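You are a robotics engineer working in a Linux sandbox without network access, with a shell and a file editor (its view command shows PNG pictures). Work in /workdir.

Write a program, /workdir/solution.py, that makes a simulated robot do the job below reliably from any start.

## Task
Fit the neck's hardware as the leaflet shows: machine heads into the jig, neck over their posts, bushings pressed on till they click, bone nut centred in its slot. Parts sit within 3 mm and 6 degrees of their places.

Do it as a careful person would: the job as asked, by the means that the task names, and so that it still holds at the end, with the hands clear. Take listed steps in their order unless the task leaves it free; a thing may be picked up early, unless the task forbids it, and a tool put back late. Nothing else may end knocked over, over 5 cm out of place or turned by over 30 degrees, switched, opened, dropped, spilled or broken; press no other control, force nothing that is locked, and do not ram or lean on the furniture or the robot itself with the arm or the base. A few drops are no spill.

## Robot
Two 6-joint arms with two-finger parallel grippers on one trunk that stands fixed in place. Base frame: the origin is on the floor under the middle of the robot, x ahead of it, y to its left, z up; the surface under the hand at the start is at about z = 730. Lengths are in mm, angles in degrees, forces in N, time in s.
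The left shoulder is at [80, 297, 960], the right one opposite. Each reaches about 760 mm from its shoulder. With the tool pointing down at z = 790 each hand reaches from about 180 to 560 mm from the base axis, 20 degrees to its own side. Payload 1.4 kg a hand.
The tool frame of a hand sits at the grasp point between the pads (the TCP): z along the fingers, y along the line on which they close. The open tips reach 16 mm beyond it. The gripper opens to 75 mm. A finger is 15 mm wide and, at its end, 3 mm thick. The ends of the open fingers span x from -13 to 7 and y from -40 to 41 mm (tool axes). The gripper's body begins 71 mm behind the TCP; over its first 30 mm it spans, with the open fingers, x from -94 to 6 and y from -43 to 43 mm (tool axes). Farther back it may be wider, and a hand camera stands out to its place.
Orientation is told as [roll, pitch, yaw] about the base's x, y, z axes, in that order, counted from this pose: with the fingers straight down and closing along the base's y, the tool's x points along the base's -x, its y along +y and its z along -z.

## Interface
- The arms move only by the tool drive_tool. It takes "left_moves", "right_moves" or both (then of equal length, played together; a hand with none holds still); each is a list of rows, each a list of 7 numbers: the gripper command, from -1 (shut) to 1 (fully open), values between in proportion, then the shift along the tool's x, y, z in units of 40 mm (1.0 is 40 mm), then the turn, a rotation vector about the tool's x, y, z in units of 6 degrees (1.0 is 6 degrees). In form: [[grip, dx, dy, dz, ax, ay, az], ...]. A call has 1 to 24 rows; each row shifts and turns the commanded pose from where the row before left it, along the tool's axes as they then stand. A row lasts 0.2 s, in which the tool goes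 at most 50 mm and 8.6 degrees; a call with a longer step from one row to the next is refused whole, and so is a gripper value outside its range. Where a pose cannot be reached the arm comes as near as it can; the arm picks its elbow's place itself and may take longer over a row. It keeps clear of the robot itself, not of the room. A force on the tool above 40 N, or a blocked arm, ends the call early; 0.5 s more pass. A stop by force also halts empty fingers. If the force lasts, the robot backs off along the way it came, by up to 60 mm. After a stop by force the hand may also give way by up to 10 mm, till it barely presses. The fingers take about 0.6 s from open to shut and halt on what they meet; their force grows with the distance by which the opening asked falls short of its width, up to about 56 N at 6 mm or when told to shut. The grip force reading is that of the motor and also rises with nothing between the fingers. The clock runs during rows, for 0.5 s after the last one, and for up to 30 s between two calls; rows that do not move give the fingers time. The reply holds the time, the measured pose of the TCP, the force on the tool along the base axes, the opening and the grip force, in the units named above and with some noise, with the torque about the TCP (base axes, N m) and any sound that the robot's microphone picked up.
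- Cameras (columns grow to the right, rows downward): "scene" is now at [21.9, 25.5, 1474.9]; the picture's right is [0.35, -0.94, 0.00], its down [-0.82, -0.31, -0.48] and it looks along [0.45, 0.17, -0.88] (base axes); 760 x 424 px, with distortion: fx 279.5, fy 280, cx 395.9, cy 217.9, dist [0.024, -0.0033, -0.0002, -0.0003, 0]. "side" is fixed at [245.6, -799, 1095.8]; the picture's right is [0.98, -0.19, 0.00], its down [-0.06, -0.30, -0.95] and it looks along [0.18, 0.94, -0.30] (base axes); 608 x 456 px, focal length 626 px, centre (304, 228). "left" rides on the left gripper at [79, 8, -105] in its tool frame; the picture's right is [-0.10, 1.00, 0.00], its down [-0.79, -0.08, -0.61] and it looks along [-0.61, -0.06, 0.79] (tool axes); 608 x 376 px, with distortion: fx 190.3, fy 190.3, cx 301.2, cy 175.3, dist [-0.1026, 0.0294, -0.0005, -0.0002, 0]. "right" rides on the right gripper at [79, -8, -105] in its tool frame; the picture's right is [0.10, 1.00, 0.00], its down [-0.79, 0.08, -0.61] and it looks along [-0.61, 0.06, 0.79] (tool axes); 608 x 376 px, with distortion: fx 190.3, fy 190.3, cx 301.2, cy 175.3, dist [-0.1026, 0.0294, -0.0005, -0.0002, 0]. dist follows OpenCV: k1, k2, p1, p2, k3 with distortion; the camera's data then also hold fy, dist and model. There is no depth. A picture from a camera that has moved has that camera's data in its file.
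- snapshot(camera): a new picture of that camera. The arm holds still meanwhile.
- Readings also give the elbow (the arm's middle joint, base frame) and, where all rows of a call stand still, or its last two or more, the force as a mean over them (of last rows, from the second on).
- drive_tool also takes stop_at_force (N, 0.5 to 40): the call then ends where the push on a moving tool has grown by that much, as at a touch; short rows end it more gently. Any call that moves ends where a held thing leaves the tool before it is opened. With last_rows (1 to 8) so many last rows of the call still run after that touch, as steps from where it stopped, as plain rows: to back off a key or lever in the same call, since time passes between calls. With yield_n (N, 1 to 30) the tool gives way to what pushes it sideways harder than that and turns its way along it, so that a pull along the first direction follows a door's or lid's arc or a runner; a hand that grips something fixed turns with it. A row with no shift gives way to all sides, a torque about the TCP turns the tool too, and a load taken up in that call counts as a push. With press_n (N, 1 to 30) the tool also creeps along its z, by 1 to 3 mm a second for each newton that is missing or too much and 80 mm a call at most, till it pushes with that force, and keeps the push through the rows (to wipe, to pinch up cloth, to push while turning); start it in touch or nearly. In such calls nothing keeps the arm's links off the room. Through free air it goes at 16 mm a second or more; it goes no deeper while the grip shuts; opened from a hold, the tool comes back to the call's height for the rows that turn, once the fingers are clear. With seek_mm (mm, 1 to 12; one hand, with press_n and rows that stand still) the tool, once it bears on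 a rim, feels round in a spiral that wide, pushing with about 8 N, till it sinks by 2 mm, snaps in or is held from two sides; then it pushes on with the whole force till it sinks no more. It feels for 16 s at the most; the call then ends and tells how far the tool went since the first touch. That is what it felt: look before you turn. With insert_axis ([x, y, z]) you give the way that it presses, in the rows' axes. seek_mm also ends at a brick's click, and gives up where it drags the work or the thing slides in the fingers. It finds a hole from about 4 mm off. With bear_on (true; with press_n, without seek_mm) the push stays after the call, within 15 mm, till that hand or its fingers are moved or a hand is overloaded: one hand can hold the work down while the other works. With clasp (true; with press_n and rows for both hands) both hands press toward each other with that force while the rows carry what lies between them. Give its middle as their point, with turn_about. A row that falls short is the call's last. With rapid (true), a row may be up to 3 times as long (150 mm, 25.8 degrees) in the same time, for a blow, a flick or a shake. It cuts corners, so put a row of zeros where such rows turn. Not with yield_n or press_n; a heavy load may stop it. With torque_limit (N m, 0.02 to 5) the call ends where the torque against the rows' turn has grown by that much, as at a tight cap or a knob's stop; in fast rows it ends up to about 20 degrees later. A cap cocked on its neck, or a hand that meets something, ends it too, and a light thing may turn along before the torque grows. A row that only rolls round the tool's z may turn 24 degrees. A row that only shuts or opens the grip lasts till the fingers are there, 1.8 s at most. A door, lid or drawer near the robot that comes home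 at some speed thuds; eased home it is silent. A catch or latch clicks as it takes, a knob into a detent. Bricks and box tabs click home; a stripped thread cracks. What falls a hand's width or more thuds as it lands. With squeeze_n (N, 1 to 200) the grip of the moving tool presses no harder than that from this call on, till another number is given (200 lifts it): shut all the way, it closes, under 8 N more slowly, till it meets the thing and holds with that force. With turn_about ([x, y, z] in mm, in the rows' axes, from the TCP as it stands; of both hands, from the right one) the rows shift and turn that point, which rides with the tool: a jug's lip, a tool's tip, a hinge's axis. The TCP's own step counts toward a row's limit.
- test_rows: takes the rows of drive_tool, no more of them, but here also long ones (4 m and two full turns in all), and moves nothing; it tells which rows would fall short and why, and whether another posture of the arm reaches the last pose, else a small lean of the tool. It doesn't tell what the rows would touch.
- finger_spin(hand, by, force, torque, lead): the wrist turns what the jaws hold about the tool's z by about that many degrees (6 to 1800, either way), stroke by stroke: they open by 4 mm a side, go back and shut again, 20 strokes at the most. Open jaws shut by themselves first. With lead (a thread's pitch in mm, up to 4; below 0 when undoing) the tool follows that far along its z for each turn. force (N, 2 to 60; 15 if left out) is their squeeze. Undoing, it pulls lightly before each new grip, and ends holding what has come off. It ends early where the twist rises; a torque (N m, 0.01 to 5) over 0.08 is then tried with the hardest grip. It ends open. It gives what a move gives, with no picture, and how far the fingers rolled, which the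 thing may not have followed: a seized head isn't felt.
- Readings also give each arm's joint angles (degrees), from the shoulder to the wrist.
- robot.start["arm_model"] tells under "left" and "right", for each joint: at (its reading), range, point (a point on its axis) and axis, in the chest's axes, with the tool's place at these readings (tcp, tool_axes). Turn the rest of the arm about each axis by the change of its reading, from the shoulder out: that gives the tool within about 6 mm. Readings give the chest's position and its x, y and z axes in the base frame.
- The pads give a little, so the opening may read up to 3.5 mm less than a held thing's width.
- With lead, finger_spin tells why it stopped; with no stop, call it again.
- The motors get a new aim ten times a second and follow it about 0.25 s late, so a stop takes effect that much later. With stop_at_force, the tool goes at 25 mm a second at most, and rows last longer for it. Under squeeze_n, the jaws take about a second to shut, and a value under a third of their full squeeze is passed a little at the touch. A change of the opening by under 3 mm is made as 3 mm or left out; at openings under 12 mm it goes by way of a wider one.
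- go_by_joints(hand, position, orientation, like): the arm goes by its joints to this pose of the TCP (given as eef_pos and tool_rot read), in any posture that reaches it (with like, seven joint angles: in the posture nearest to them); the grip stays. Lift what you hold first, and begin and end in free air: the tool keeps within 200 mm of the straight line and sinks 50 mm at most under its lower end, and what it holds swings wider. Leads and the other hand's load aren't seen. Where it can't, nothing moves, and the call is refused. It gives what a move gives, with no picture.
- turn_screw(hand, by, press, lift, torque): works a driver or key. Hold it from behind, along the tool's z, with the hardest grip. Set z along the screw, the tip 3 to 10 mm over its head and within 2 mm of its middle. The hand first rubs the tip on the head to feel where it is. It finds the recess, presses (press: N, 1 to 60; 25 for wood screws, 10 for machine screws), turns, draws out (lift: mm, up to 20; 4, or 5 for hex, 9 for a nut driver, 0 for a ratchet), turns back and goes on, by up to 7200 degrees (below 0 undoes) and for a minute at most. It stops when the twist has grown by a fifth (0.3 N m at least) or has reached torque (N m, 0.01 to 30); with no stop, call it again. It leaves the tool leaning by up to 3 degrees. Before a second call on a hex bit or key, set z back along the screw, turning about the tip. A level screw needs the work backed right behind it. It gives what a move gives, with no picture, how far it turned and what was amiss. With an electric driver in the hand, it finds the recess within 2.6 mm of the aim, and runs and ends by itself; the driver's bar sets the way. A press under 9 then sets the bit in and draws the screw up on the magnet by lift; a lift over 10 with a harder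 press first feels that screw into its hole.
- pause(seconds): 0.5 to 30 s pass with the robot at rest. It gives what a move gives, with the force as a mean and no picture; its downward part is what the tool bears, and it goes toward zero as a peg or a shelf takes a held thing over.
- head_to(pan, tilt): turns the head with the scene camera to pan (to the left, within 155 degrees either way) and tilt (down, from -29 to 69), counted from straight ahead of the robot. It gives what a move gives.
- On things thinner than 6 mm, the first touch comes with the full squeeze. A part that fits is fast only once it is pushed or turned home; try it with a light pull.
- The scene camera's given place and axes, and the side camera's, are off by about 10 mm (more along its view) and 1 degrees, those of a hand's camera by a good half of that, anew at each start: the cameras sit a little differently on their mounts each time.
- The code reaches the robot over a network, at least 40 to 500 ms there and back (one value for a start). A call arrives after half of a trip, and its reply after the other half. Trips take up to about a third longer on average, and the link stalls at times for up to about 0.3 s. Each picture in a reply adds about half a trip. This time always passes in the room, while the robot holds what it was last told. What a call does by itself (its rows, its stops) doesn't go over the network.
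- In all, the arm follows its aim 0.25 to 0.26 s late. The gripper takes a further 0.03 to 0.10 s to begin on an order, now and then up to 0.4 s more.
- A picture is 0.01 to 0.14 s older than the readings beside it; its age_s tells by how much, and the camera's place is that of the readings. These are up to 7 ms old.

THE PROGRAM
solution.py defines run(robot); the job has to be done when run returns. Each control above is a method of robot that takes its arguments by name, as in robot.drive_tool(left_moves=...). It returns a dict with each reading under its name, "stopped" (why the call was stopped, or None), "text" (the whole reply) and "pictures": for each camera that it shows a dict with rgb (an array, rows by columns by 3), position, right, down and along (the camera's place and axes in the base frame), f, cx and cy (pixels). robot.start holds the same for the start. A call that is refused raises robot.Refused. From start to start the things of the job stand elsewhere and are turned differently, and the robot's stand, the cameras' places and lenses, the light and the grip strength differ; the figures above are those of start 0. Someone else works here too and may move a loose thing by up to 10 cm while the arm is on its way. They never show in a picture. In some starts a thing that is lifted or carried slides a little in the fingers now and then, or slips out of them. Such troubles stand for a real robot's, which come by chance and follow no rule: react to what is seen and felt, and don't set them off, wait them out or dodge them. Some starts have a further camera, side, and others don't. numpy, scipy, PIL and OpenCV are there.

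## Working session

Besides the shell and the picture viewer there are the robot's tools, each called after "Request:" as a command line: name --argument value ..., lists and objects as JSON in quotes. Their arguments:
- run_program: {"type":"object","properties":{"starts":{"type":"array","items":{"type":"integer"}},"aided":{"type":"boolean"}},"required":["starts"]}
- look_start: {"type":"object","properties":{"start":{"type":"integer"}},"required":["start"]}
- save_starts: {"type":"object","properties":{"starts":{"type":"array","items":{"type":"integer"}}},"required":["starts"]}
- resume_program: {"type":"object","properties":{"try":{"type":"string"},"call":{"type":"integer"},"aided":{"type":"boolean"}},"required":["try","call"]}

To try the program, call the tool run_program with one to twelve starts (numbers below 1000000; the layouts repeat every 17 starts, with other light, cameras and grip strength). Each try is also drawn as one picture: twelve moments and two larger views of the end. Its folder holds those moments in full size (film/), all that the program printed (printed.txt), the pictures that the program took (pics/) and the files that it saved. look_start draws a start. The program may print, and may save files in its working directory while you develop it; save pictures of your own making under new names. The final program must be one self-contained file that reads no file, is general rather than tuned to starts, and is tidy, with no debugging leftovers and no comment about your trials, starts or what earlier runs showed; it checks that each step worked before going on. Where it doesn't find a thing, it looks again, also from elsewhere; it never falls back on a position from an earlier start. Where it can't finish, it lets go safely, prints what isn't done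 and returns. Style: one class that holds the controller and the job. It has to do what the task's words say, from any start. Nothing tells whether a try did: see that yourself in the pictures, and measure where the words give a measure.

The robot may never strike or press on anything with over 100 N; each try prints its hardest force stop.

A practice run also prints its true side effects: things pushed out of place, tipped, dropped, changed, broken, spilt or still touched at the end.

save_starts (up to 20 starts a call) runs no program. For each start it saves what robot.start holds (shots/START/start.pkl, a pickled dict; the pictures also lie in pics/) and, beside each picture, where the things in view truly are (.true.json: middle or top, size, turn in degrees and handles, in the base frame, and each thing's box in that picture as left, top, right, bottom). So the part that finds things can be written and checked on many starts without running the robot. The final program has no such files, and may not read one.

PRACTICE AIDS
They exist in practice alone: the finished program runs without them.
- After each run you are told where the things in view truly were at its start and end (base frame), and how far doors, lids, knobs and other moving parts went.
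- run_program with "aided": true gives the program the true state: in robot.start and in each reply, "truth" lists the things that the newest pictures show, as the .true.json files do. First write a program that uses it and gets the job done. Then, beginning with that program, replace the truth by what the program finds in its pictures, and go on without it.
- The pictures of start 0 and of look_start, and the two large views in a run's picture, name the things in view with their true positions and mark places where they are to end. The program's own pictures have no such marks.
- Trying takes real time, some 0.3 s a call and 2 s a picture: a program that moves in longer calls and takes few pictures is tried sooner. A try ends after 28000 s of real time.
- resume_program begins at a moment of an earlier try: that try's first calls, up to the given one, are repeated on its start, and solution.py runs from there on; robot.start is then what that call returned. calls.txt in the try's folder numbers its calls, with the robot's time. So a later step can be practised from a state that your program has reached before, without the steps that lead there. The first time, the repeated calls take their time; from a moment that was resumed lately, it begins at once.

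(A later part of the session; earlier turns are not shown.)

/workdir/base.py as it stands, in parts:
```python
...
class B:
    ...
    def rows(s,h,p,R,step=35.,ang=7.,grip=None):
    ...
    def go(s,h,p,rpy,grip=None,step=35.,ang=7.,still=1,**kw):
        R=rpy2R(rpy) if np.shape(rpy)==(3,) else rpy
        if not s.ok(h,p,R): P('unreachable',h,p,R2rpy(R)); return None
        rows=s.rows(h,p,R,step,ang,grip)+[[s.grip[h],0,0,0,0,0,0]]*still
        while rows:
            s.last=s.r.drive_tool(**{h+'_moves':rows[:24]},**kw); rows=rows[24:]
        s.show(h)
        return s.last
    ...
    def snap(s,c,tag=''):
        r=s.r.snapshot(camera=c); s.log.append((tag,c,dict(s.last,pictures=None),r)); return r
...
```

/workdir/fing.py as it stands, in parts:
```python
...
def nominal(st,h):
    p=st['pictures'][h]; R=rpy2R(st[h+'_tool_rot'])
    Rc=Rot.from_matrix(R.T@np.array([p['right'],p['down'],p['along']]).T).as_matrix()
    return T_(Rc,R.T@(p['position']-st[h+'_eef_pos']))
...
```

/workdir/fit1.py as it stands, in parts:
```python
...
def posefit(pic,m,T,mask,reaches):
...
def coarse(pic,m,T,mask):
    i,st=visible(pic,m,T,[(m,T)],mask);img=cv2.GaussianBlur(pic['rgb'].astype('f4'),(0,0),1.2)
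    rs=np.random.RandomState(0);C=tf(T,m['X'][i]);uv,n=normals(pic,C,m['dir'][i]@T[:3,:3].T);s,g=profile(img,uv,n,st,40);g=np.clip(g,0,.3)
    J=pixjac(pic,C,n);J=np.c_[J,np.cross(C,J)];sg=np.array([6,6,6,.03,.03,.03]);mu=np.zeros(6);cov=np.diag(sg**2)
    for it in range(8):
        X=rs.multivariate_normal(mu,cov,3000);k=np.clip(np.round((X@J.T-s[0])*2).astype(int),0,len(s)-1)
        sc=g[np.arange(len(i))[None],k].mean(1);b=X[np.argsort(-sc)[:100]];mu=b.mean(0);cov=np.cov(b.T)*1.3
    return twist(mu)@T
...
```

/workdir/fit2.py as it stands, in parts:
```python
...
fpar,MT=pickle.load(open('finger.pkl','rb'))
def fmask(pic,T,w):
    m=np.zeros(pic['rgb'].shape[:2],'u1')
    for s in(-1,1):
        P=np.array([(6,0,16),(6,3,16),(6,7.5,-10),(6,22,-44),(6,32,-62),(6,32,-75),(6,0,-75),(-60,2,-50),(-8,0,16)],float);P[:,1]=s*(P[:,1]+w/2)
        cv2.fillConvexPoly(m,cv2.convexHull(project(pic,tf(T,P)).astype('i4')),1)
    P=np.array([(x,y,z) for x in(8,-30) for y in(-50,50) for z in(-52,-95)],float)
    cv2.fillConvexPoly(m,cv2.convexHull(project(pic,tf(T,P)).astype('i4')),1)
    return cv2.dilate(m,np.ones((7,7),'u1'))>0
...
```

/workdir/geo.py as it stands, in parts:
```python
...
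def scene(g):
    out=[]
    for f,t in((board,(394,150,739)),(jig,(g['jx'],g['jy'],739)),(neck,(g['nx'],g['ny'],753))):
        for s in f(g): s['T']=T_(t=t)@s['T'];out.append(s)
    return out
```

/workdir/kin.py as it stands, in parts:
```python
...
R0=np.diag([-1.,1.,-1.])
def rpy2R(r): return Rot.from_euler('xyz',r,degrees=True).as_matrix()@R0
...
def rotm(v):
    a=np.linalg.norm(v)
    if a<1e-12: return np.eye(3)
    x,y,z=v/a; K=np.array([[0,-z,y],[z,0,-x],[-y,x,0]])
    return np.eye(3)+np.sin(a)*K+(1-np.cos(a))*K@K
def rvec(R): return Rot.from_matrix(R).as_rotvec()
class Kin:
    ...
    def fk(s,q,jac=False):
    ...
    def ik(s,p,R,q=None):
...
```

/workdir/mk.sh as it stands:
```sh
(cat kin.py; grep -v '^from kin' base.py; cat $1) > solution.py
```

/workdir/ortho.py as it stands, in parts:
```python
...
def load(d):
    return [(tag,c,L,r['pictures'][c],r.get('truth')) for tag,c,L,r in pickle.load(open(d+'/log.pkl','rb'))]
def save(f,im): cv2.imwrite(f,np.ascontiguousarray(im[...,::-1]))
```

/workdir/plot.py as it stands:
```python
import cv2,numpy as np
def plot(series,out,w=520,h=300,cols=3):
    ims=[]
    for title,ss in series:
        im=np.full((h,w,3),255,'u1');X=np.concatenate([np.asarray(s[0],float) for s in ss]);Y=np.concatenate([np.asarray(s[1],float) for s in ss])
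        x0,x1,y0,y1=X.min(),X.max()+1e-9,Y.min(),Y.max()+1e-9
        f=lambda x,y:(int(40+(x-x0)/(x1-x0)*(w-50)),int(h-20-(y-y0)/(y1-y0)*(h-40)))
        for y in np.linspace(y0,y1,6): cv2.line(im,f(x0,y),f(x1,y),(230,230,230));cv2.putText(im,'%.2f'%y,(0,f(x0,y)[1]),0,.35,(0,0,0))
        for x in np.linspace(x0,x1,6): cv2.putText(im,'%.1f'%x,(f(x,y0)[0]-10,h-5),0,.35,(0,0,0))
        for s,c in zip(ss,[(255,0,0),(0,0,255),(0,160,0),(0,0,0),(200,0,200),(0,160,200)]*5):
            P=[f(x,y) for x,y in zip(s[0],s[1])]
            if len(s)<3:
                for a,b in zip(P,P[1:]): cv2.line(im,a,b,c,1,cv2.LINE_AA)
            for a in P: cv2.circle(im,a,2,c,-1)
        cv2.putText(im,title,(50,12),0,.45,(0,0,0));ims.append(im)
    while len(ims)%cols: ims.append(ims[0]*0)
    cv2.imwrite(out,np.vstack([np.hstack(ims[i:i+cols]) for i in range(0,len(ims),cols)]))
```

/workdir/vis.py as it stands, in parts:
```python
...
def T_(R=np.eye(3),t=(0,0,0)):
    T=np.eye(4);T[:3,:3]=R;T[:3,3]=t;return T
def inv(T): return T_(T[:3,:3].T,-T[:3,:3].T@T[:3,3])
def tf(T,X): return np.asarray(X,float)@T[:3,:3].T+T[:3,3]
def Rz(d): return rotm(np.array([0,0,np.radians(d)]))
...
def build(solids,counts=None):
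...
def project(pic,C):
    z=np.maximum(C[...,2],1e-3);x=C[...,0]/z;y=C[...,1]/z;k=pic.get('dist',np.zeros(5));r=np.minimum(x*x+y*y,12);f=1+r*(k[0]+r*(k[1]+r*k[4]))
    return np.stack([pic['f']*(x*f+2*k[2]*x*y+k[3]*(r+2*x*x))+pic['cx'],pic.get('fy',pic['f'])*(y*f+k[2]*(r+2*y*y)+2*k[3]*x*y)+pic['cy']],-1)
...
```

View /workdir/v/a.png

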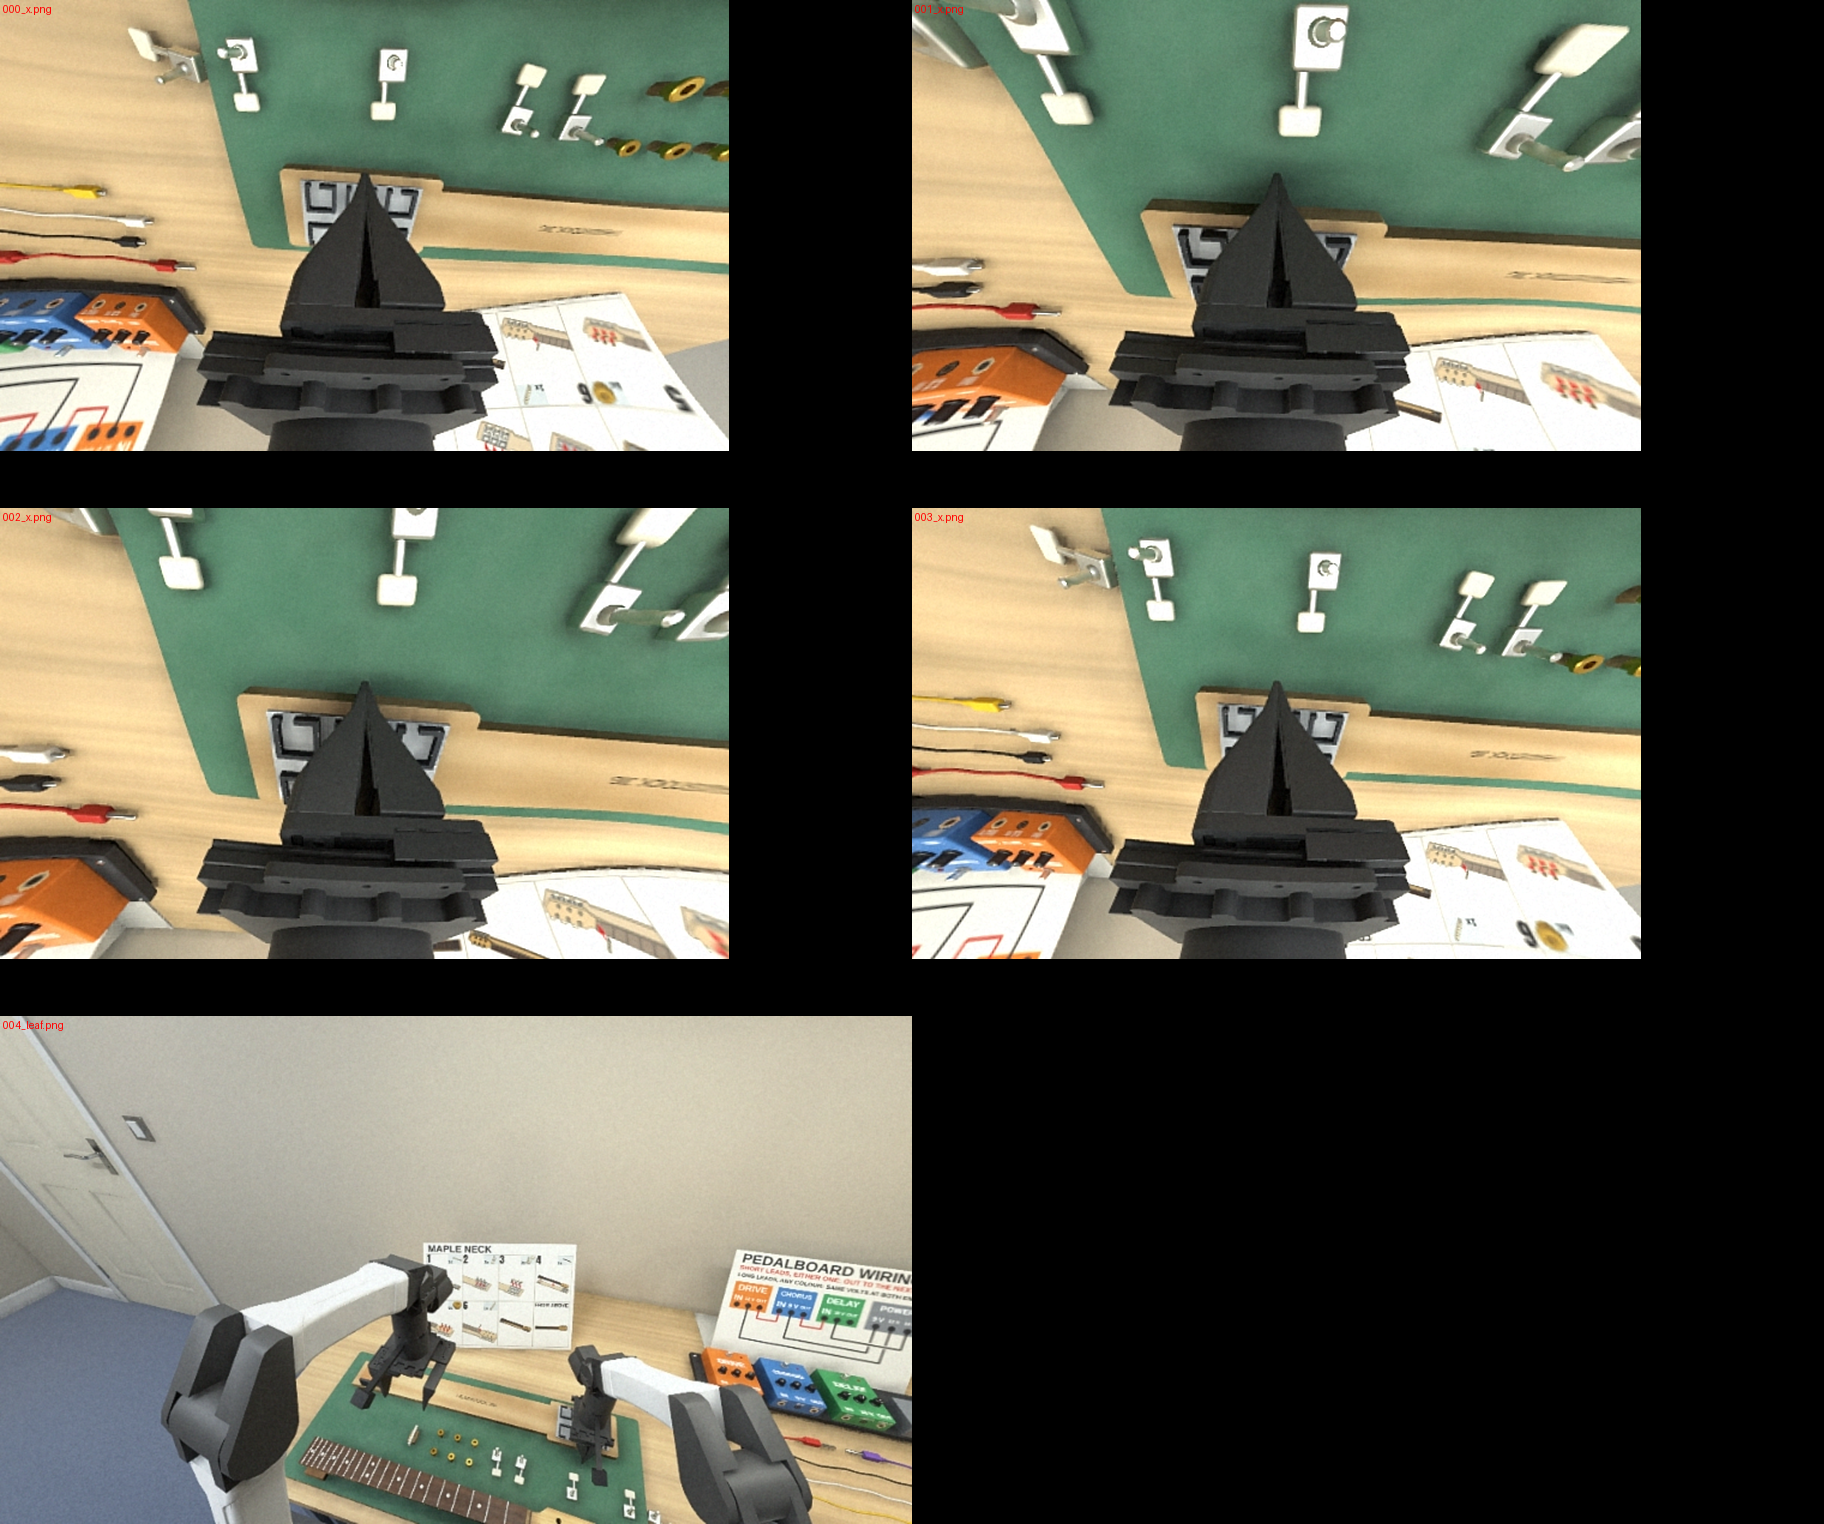

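```bash
cd /workdir
cat > t8.py <<'EOF'
from vis import *
import pickle
np.set_printoptions(suppress=True,linewidth=220,precision=1)
st=pickle.load(open('shots/0/start.pkl','rb'));K=Kin(st,'right')
def att(yaw,pitch): return Rz(yaw)@rotm(np.array([0,np.radians(pitch),0]))@R0
print('rows pitch(neg=outward for yaw0), cols yaw rel. radial');Y=list(range(0,181,15));print('   ',Y)
for pitch in(-50,-40,-35,-30,-25,-20,-10,0,10,20,25,30,35,40):
    out=[]
    for yaw in Y:
        best=0;q=np.radians([0,45,80,50,90,np.clip(-yaw,-110,110)])
        for r in range(400,720,5):
            qq,e=K.ik(np.array([60+r,-300,795.]),att(yaw,pitch),q);m=np.degrees(min((qq-K.rng[:,0]).min(),(K.rng[:,1]-qq).min()))
            if e<.1 and m>3 and qq[2]>np.radians(20): best=r;q=qq
            elif best and r>best+20: break
        out.append(best)
    print(pitch,out)
EOF
python t8.py
```

```text
rows pitch(neg=outward for yaw0), cols yaw rel. radial
    [0, 15, 30, 45, 60, 75, 90, 105, 120, 135, 150, 165, 180]
-50 [690, 685, 670, 640, 605, 555, 500, 0, 0, 0, 0, 0, 0]
-40 [650, 645, 635, 615, 585, 550, 515, 0, 0, 0, 0, 0, 0]
-35 [630, 630, 620, 600, 575, 550, 520, 0, 0, 0, 0, 0, 0]
-30 [610, 610, 600, 585, 565, 545, 520, 490, 0, 0, 0, 0, 0]
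-25 [590, 590, 580, 570, 555, 540, 525, 505, 0, 0, 0, 0, 0]
-20 [570, 565, 565, 555, 545, 535, 525, 515, 0, 0, 0, 0, 0]
-10 [525, 525, 525, 525, 525, 525, 525, 525, 0, 0, 0, 0, 0]
0 [485, 485, 490, 495, 505, 515, 525, 535, 455, 0, 0, 0, 0]
10 [440, 440, 450, 465, 480, 500, 520, 545, 565, 0, 0, 0, 0]
20 [0, 0, 405, 425, 450, 485, 515, 550, 585, 0, 0, 0, 0]
25 [0, 0, 0, 405, 435, 475, 515, 550, 590, 0, 0, 0, 0]
30 [0, 0, 0, 0, 415, 460, 510, 550, 595, 0, 0, 0, 0]
35 [0, 0, 0, 0, 0, 450, 505, 555, 600, 0, 0, 0, 0]
40 [0, 0, 0, 0, 0, 430, 495, 550, 610, 0, 0, 0, 0]
```

```bash
cd /workdir && cat > e7.py <<'EOF'
def run(robot):
    b=B(robot); h='right'; K=b.K[h]; rec=[]
    bx=np.mean([t['centre'][0] for t in robot.start['truth'] if 'jig' in t['name']]);by=np.mean([t['centre'][1] for t in robot.start['truth'] if 'jig' in t['name']])-249
    b.go(h,[bx+35,by+15,825],[0,-25,22],still=3,grip=-.5)
    q0=K.ik(*b.cmd[h])[0];rs=np.random.RandomState(1)
    D=np.array([.45,1.6,1.2,.95,.95,.75]);bias=np.array([0,.15,.3,0,0,0])
    def pulse(a,n,tag):
        q=b.q(h);c=q-np.radians(bias);rows=b.rows(h,*K.fk(c+np.radians(a)),step=49,ang=8.5);k=len(rows)
        rows+=[[b.grip[h],0,0,0,0,0,0]]*(n-1)+b.rows(h,*K.fk(c),step=49,ang=8.5)
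        b.last=robot.drive_tool(right_moves=rows);rec.append((tag,a,q,b.q(h),k,dict(b.last,pictures=None)))
    for n in(1,2):
        for i in range(110):
            s=np.sign(np.degrees(q0-b.q(h))+rs.randn(6)*1.)
            pulse(s*D*rs.uniform(.8,3 if n==1 else 2.2,6),n,n)
            if n==2 and i<45: b.snap(h,'p')
    pickle.dump(rec,open('rec2.pkl','wb'));b.save()
EOF
sh mk.sh e7.py
```

```text
(no output)
```

Request:
run_program --starts '[0,5]' --aided true

```text
start 0: the program ran to its end; ended at 284 s after 266 calls; force stops 0; side effects: none; picture: runs/009_start0/film.png
truly, at the start (base frame, mm): maple guitar neck middle [276.0, 147.0, 765.0], turned -90.0 degrees; treble machine head middle [370.0, 77.0, 757.0], turned -86.0 degrees; treble machine head middle [370.0, 26.0, 757.0], turned -95.0 degrees; treble machine head middle [302.0, -215.0, 757.0], turned -4.0 degrees; bass machine head middle [370.0, -80.0, 757.0], turned -86.0 degrees; bass machine head middle [363.0, -249.0, 750.0], turned 171.0 degrees; bass machine head middle [370.0, -187.0, 757.0], turned -88.0 degrees; bone string nut middle [373.0, 270.0, 752.0], turned -90.0 degrees; brass bushing middle [352.0, 212.0, 752.0], turned 90.0 degrees; brass bushing middle [352.0, 172.0, 752.0], turned 90.0 degrees; brass bushing middle [352.0, 132.0, 752.0], turned 90.0 degrees; brass bushing middle [394.0, 212.0, 752.0], turned 90.0 degrees; brass bushing middle [394.0, 172.0, 752.0], turned 90.0 degrees; brass bushing middle [394.0, 132.0, 752.0], turned 90.0 degrees; green job board middle [394.0, 150.0, 741.0], turned -90.0 degrees; headstock jig middle [490.0, 156.0, 758.0], turned -90.0 degrees
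truly, at the end (base frame, mm): maple guitar neck middle [276.0, 147.0, 765.0], turned -90.0 degrees; treble machine head middle [370.0, 77.0, 757.0], turned -86.0 degrees; treble machine head middle [370.0, 26.0, 757.0], turned -95.0 degrees; treble machine head middle [302.0, -215.0, 757.0], turned -4.0 degrees; bass machine head middle [370.0, -80.0, 757.0], turned -86.0 degrees; bass machine head middle [363.0, -249.0, 750.0], turned 171.0 degrees; bass machine head middle [370.0, -187.0, 757.0], turned -88.0 degrees; bone string nut middle [373.0, 270.0, 752.0], turned -90.0 degrees; brass bushing middle [352.0, 212.0, 752.0], turned 90.0 degrees; brass bushing middle [352.0, 172.0, 752.0], turned 90.0 degrees; brass bushing middle [352.0, 132.0, 752.0], turned 90.0 degrees; brass bushing middle [394.0, 212.0, 752.0], turned 90.0 degrees; brass bushing middle [394.0, 172.0, 752.0], turned 90.0 degrees; brass bushing middle [394.0, 132.0, 752.0], turned 90.0 degrees; green job board middle [394.0, 150.0, 741.0], turned -90.0 degrees; headstock jig middle [490.0, 156.0, 758.0], turned -90.0 degrees

start 5: the program ran to its end; ended at 362 s after 266 calls; force stops 0; side effects: none; picture: runs/009_start5/film.png
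truly, at the start (base frame, mm): maple guitar neck middle [326.0, 97.0, 765.0], turned -90.0 degrees; treble machine head middle [420.0, 27.0, 757.0], turned -86.0 degrees; treble machine head middle [420.0, -24.0, 757.0], turned -95.0 degrees; treble machine head middle [420.0, -79.0, 757.0], turned -88.0 degrees; bass machine head middle [420.0, -130.0, 757.0], turned -86.0 degrees; bass machine head middle [420.0, -185.0, 757.0], turned -95.0 degrees; bass machine head middle [416.0, -267.0, 757.0], turned 98.0 degrees; bone string nut middle [423.0, 220.0, 752.0], turned -90.0 degrees; brass bushing middle [402.0, 162.0, 752.0], turned 90.0 degrees; brass bushing middle [402.0, 122.0, 752.0], turned 90.0 degrees; brass bushing middle [402.0, 82.0, 752.0], turned 90.0 degrees; brass bushing middle [444.0, 162.0, 752.0], turned 90.0 degrees; brass bushing middle [444.0, 122.0, 752.0], turned 90.0 degrees; brass bushing middle [444.0, 82.0, 752.0], turned 90.0 degrees; green job board middle [444.0, 100.0, 741.0], turned -90.0 degrees; headstock jig middle [540.0, 106.0, 758.0], turned -90.0 degrees
truly, at the end (base frame, mm): maple guitar neck middle [326.0, 97.0, 765.0], turned -90.0 degrees; treble machine head middle [420.0, 27.0, 757.0], turned -86.0 degrees; treble machine head middle [420.0, -24.0, 757.0], turned -95.0 degrees; treble machine head middle [420.0, -79.0, 757.0], turned -88.0 degrees; bass machine head middle [420.0, -130.0, 757.0], turned -86.0 degrees; bass machine head middle [420.0, -185.0, 757.0], turned -95.0 degrees; bass machine head middle [416.0, -267.0, 757.0], turned 98.0 degrees; bone string nut middle [423.0, 220.0, 752.0], turned -90.0 degrees; brass bushing middle [402.0, 162.0, 752.0], turned 90.0 degrees; brass bushing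 middle [402.0, 122.0, 752.0], turned 90.0 degrees; brass bushing middle [402.0, 82.0, 752.0], turned 90.0 degrees; brass bushing middle [444.0, 162.0, 752.0], turned 90.0 degrees; brass bushing middle [444.0, 122.0, 752.0], turned 90.0 degrees; brass bushing middle [444.0, 82.0, 752.0], turned 90.0 degrees; headstock jig middle [540.0, 106.0, 758.0], turned -90.0 degrees; green job board middle [444.0, 100.0, 741.0], turned -90.0 degrees
```

```bash
cd /workdir && cat > t9.py <<'EOF'
import pickle,numpy as np
from plot import plot
S=[]
for s in(0,5):
    rec=pickle.load(open(f'runs/009_start{s}/rec2.pkl','rb'))
    tag=np.array([r[0] for r in rec]);A=np.array([r[1] for r in rec]);d=np.degrees([r[3]-r[2] for r in rec]);print(np.bincount([r[4] for r in rec]),rec[-1][-1]['time_s'])
    for j in range(6): S.append((f's{s} j{j}',[(A[tag==t,j],d[tag==t,j],1) for t in(1,2)]))
plot(S,'v/a.png')
EOF
python t9.py
```

```text
[  0 205  15] 283.9
[  0 208  12] 361.8
```

View /workdir/v/a.png

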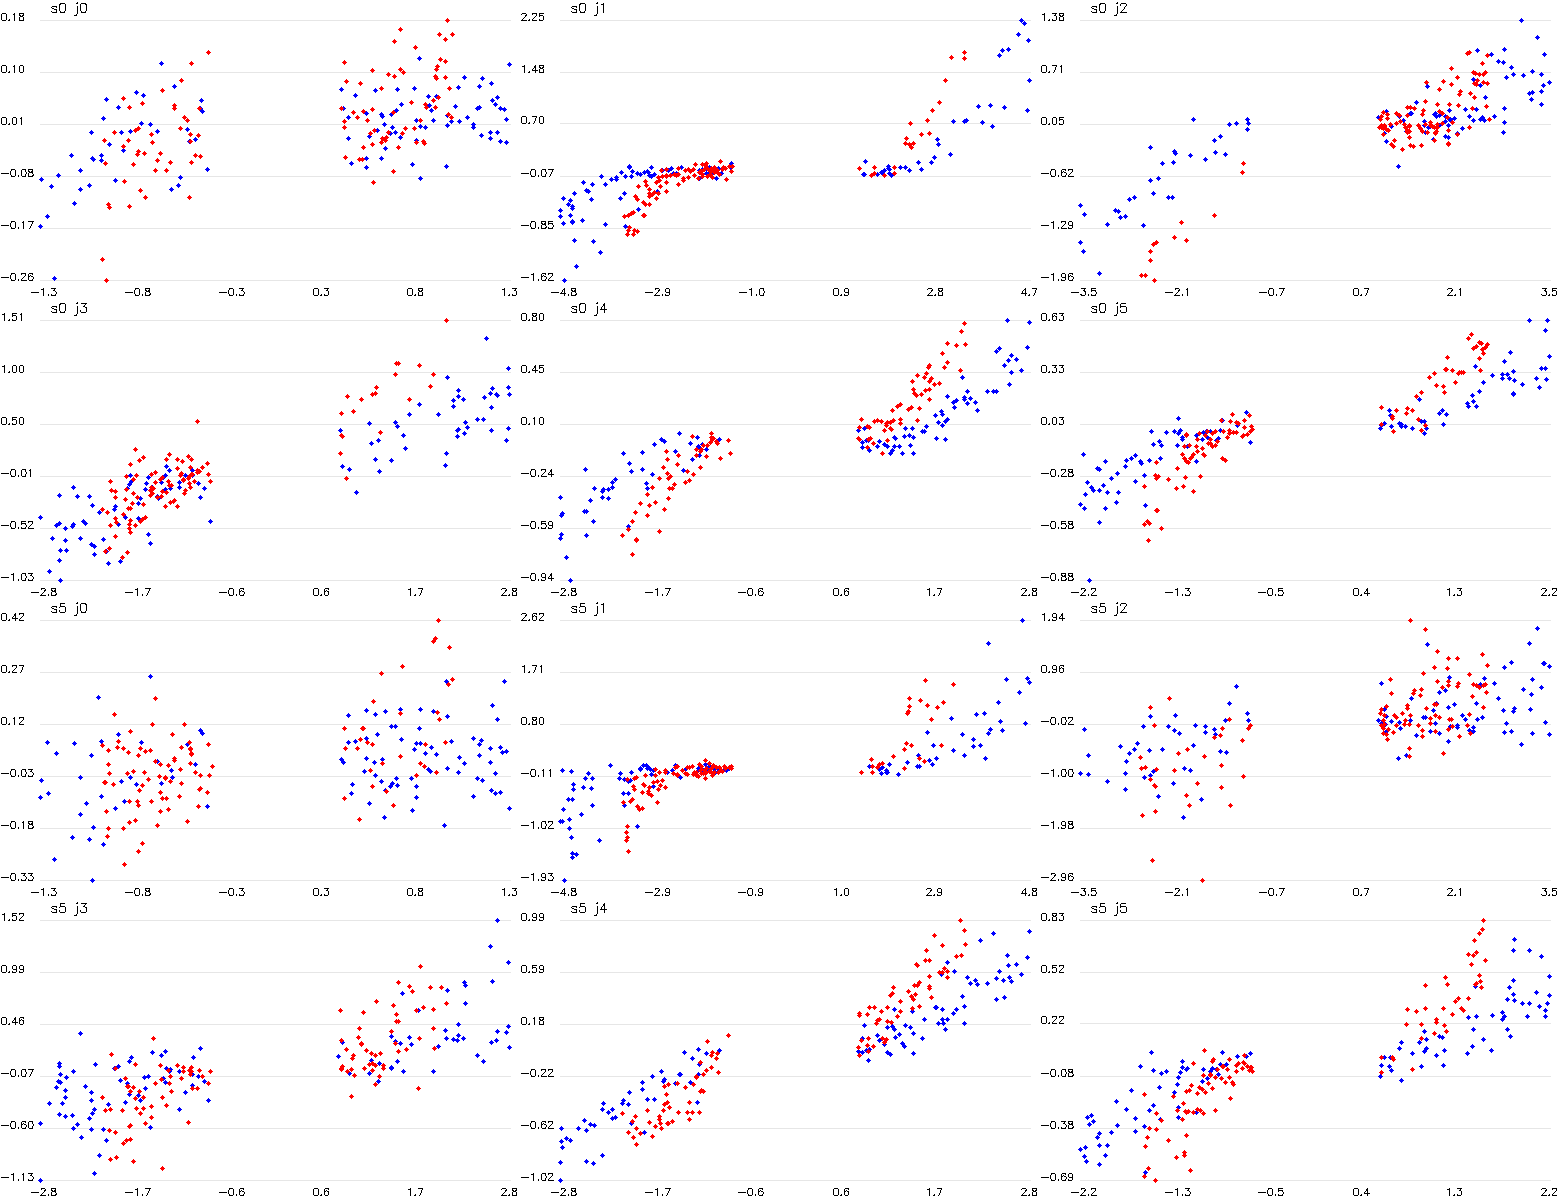

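```bash
cd /workdir && cat > t9.py <<'EOF'
import os;os.environ['OMP_NUM_THREADS']='1'
import pickle,numpy as np
from plot import plot
from geo import *
from ortho import load,save
from fit1 import posefit,coarse
from fit2 import fmask,MT
np.set_printoptions(suppress=True,linewidth=220,precision=2)
S=[];S2=[];g=pickle.load(open('g.pkl','rb'));m=build(scene(g))
for s in(0,5):
    rec=pickle.load(open(f'runs/009_start{s}/rec2.pkl','rb'));K=Kin(pickle.load(open(f'shots/{s}/start.pkl','rb')),'right')
    Q=np.array([r[-1]['right_joint angles'] for r in rec])[:,[0,1,3,4,5,6]]
    print('fk-pos',np.std([K.fk(np.radians(q))[0]-r[-1]['right_eef_pos'] for q,r in zip(Q,rec)],0),'q-ik',(Q-np.degrees([r[3] for r in rec])).std(0),(Q-np.degrees([r[3] for r in rec])).mean(0))
    tag=np.array([r[0] for r in rec])[1:];A=(np.array([r[1]+np.degrees(r[2]) for r in rec])[1:]-Q[:-1]);d=np.diff(Q,axis=0);one=np.array([r[4]==1 for r in rec])[1:]
    for j in range(6): S.append((f's{s} j{j}',[(A[(tag==t)&one,j],d[(tag==t)&one,j],1) for t in(1,2)]))
    qs=[];qt=[];C=np.eye(4)
    for tag,c,L,pic,tr in load(f'runs/009_start{s}'):
        mask=fmask(pic,MT[s,c],L[c+'_gripper_width']);W=T_(rpy2R(L[c+'_tool_rot']),L[c+'_eef_pos']);off=T_(t=(50,-50,0)) if s==5 else np.eye(4)
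        T=MT[s,c]@inv(W@C)@off
        T,q=posefit(pic,m,coarse(pic,m,T,mask),mask,[6,4,3,2]);Wt=off@inv(T)@MT[s,c];C=inv(W)@Wt
        q0=np.radians(np.array(L[c+'_joint angles'])[[0,1,3,4,5,6]]);qs.append(q0);J=K.fk(q0,True)[2];e=np.r_[Wt[:3,3]-W[:3,3],rvec(Wt[:3,:3]@W[:3,:3].T)];qt.append(e)
    qs=np.degrees(qs);e=np.array(qt);e-=e.mean(0);print(e[:,:3].std(0),np.degrees(e[:,3:].std(0)))
    dq=np.degrees(np.linalg.solve(J,e.T).T)
    for j in range(6): S2.append((f's{s} j{j} true-read vs read',[(qs[:,j],dq[:,j])]))
plot(S,'v/a.png');plot(S2,'v/b.png')
EOF
python t9.py
```

```text
fk-pos [0.25 0.29 0.3 ] q-ik [0.03 0.05 0.08 0.07 0.04 0.04] [-0.   -0.01  0.01  0.01  0.   -0.  ]
[0.59 0.57 0.65] [0.06 0.11 0.08]
fk-pos [0.23 0.3  0.35] q-ik [0.03 0.05 0.09 0.08 0.05 0.04] [-0.   -0.01 -0.02  0.01  0.01 -0.  ]
[0.73 0.85 0.82] [0.08 0.13 0.09]
```

View /workdir/v/b.png

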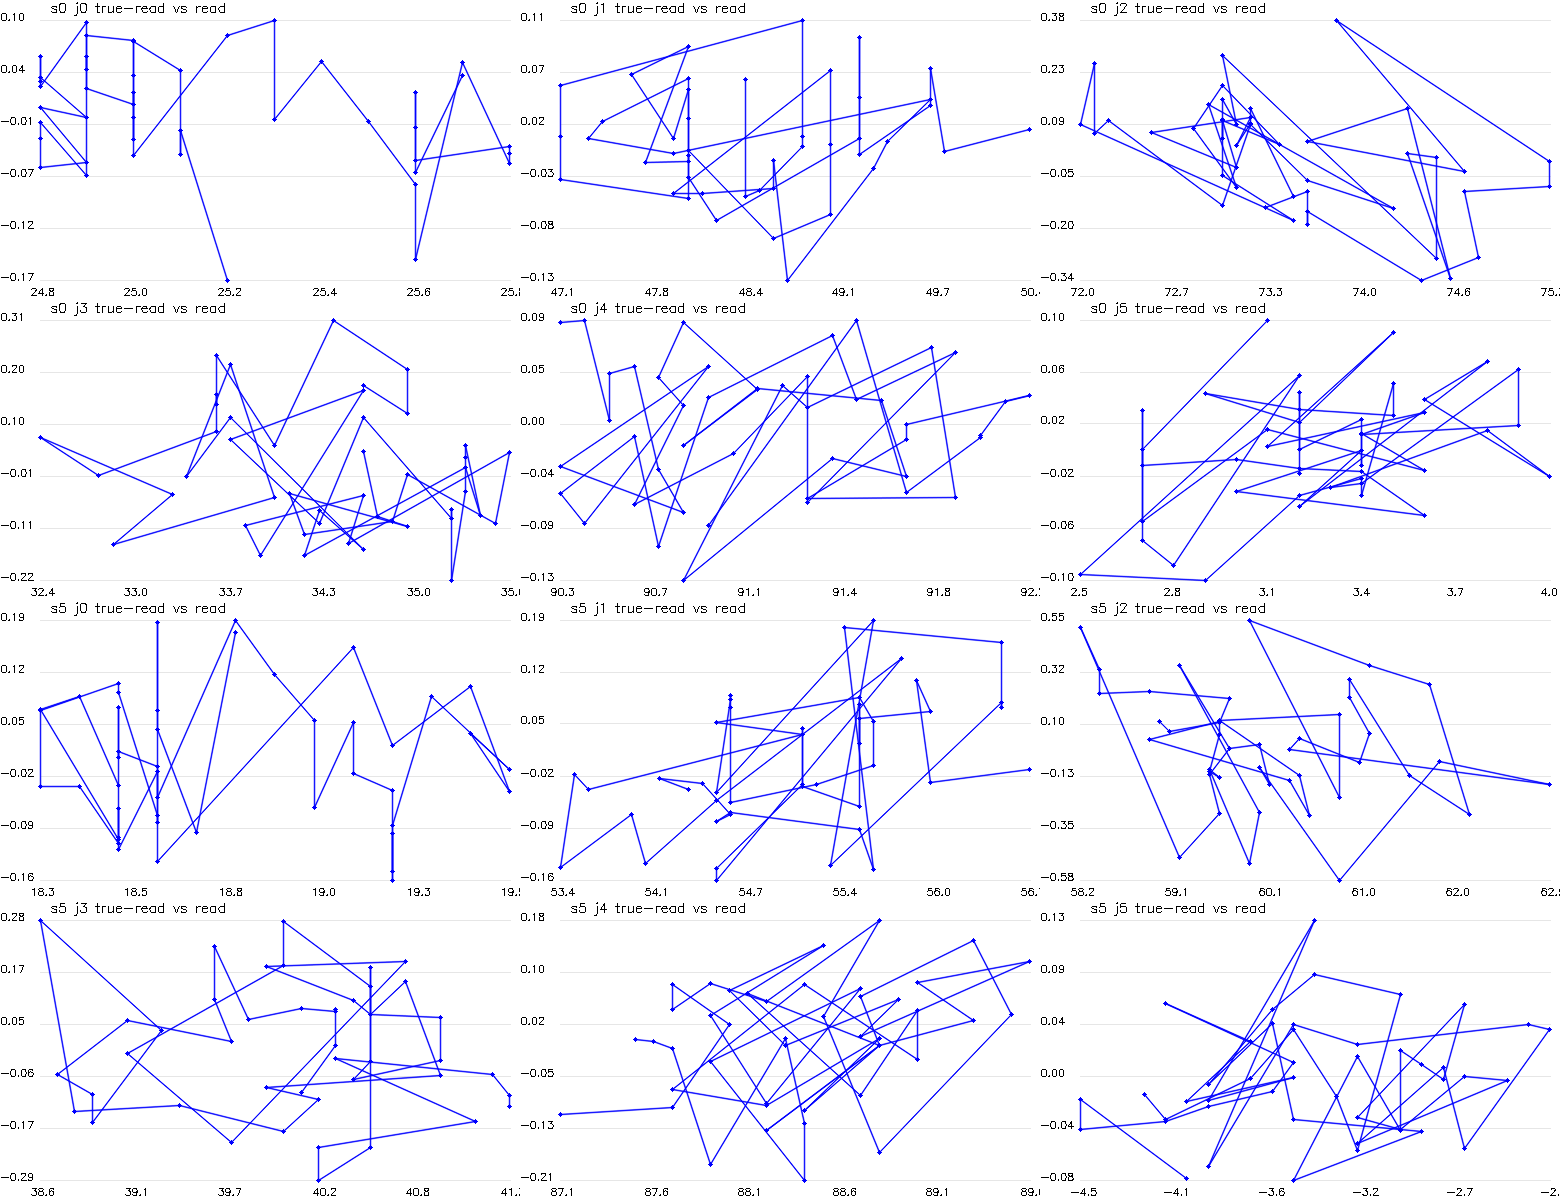

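```bash
cd /workdir && cat > t10.py <<'EOF'
import os;os.environ['OMP_NUM_THREADS']='1'
import pickle,numpy as np
from plot import plot
from geo import *
from ortho import load,save
from fit1 import posefit,coarse
from fit2 import fmask,MT
from fing import nominal
np.set_printoptions(suppress=True,linewidth=220,precision=2)
S2=[];g=pickle.load(open('g.pkl','rb'));m=build(scene(g))
for s in(0,5):
    st=pickle.load(open(f'shots/{s}/start.pkl','rb'));K=Kin(st,'right');N=nominal(st,'right')
    rec={r[-1]['time_s']:r for r in pickle.load(open(f'runs/009_start{s}/rec2.pkl','rb'))}
    E=[];F=[];G=[];C=np.eye(4);MV=[]
    for tag,c,L,pic,tr in load(f'runs/009_start{s}'):
        mask=fmask(pic,MT[s,c],L[c+'_gripper_width']);W0=T_(rpy2R(L[c+'_tool_rot']),L[c+'_eef_pos']);off=T_(t=(50,-50,0)) if s==5 else np.eye(4)
        W=T_(Rot.from_matrix(np.array([pic['right'],pic['down'],pic['along']]).T).as_matrix(),pic['position'])@inv(N)
        T=MT[s,c]@inv(W@C)@off
        T,q=posefit(pic,m,coarse(pic,m,T,mask),mask,[6,4,3,2]);Wt=off@inv(T)@MT[s,c];C=inv(W)@Wt
        q0=np.radians(np.array(L[c+'_joint angles'])[[0,1,3,4,5,6]]);J=K.fk(q0,True)[2]
        E.append(np.r_[Wt[:3,3]-W[:3,3],rvec(Wt[:3,:3]@W[:3,:3].T)]);G.append(np.r_[W[:3,3]-W0[:3,3],rvec(W[:3,:3]@W0[:3,:3].T)])
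        r=rec[L['time_s']];F.append(np.degrees(r[3]-r[2]));MV.append(r[1])
    E=np.array(E);G=np.array(G);F=np.array(F);MV=np.array(MV);E-=E.mean(0);print(pic['right'],pic['position'],pic.get('age_s'))
    print('true-snapread',E[:,:3].std(0),np.degrees(E[:,3:].std(0)),'snapread-read',G[:,:3].std(0),np.degrees(G[:,3:].std(0)))
    dq=np.degrees(np.linalg.solve(J,E.T).T)
    for j in range(6): S2.append((f's{s} j{j} true-read vs pulse',[(MV[:,j],dq[:,j],1)]))
plot(S2,'v/b.png')
EOF
python t10.py
```

```text
[-0.46  0.89 -0.03] [ 418.3 -129.5  883.2] 0.04
true-snapread [0.27 0.53 0.39] [0.06 0.04 0.07] snapread-read [0.59 0.28 0.59] [0.06 0.11 0.03]
[-0.49  0.87 -0.03] [ 472.1 -173.2  896.7] 0.042
true-snapread [0.33 0.86 0.4 ] [0.08 0.07 0.1 ] snapread-read [0.68 0.29 0.77] [0.05 0.13 0.05]
```

```bash
cd /workdir && cat > t11.py <<'EOF'
from vis import *
import pickle
from ortho import save
ims=[]
for s,h in((0,'right'),(1,'right'),(2,'right'),(3,'right')):
    st=pickle.load(open(f'shots/{s}/start.pkl','rb'));pic=st['pictures']['side']
    T=inv(T_(np.array([pic['right'],pic['down'],pic['along']]).T,pic['position']))@T_(rpy2R(st[h+'_tool_rot']),st[h+'_eef_pos'])
    X,Z=np.meshgrid(np.arange(160,-130,-.5),np.arange(-300,40,.5))
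    uv=project(pic,tf(T,np.stack([X,X*0,Z],-1))).astype('f4');im=cv2.remap(pic['rgb'],uv,None,cv2.INTER_CUBIC);im=(255*(im/255)**.6).astype('u1')
    for x in range(-120,160,20):
        for z in range(-280,40,20): cv2.circle(im,(int((160-x)*2),int((z+300)*2)),1,(255,0,0),-1)
    cv2.circle(im,(320,600),4,(0,0,255));cv2.circle(im,(162,390),4,(0,255,0));ims.append(im)
save('v/a.png',np.hstack(ims[:3]))
EOF
python t11.py
```

```text
(no output)
```

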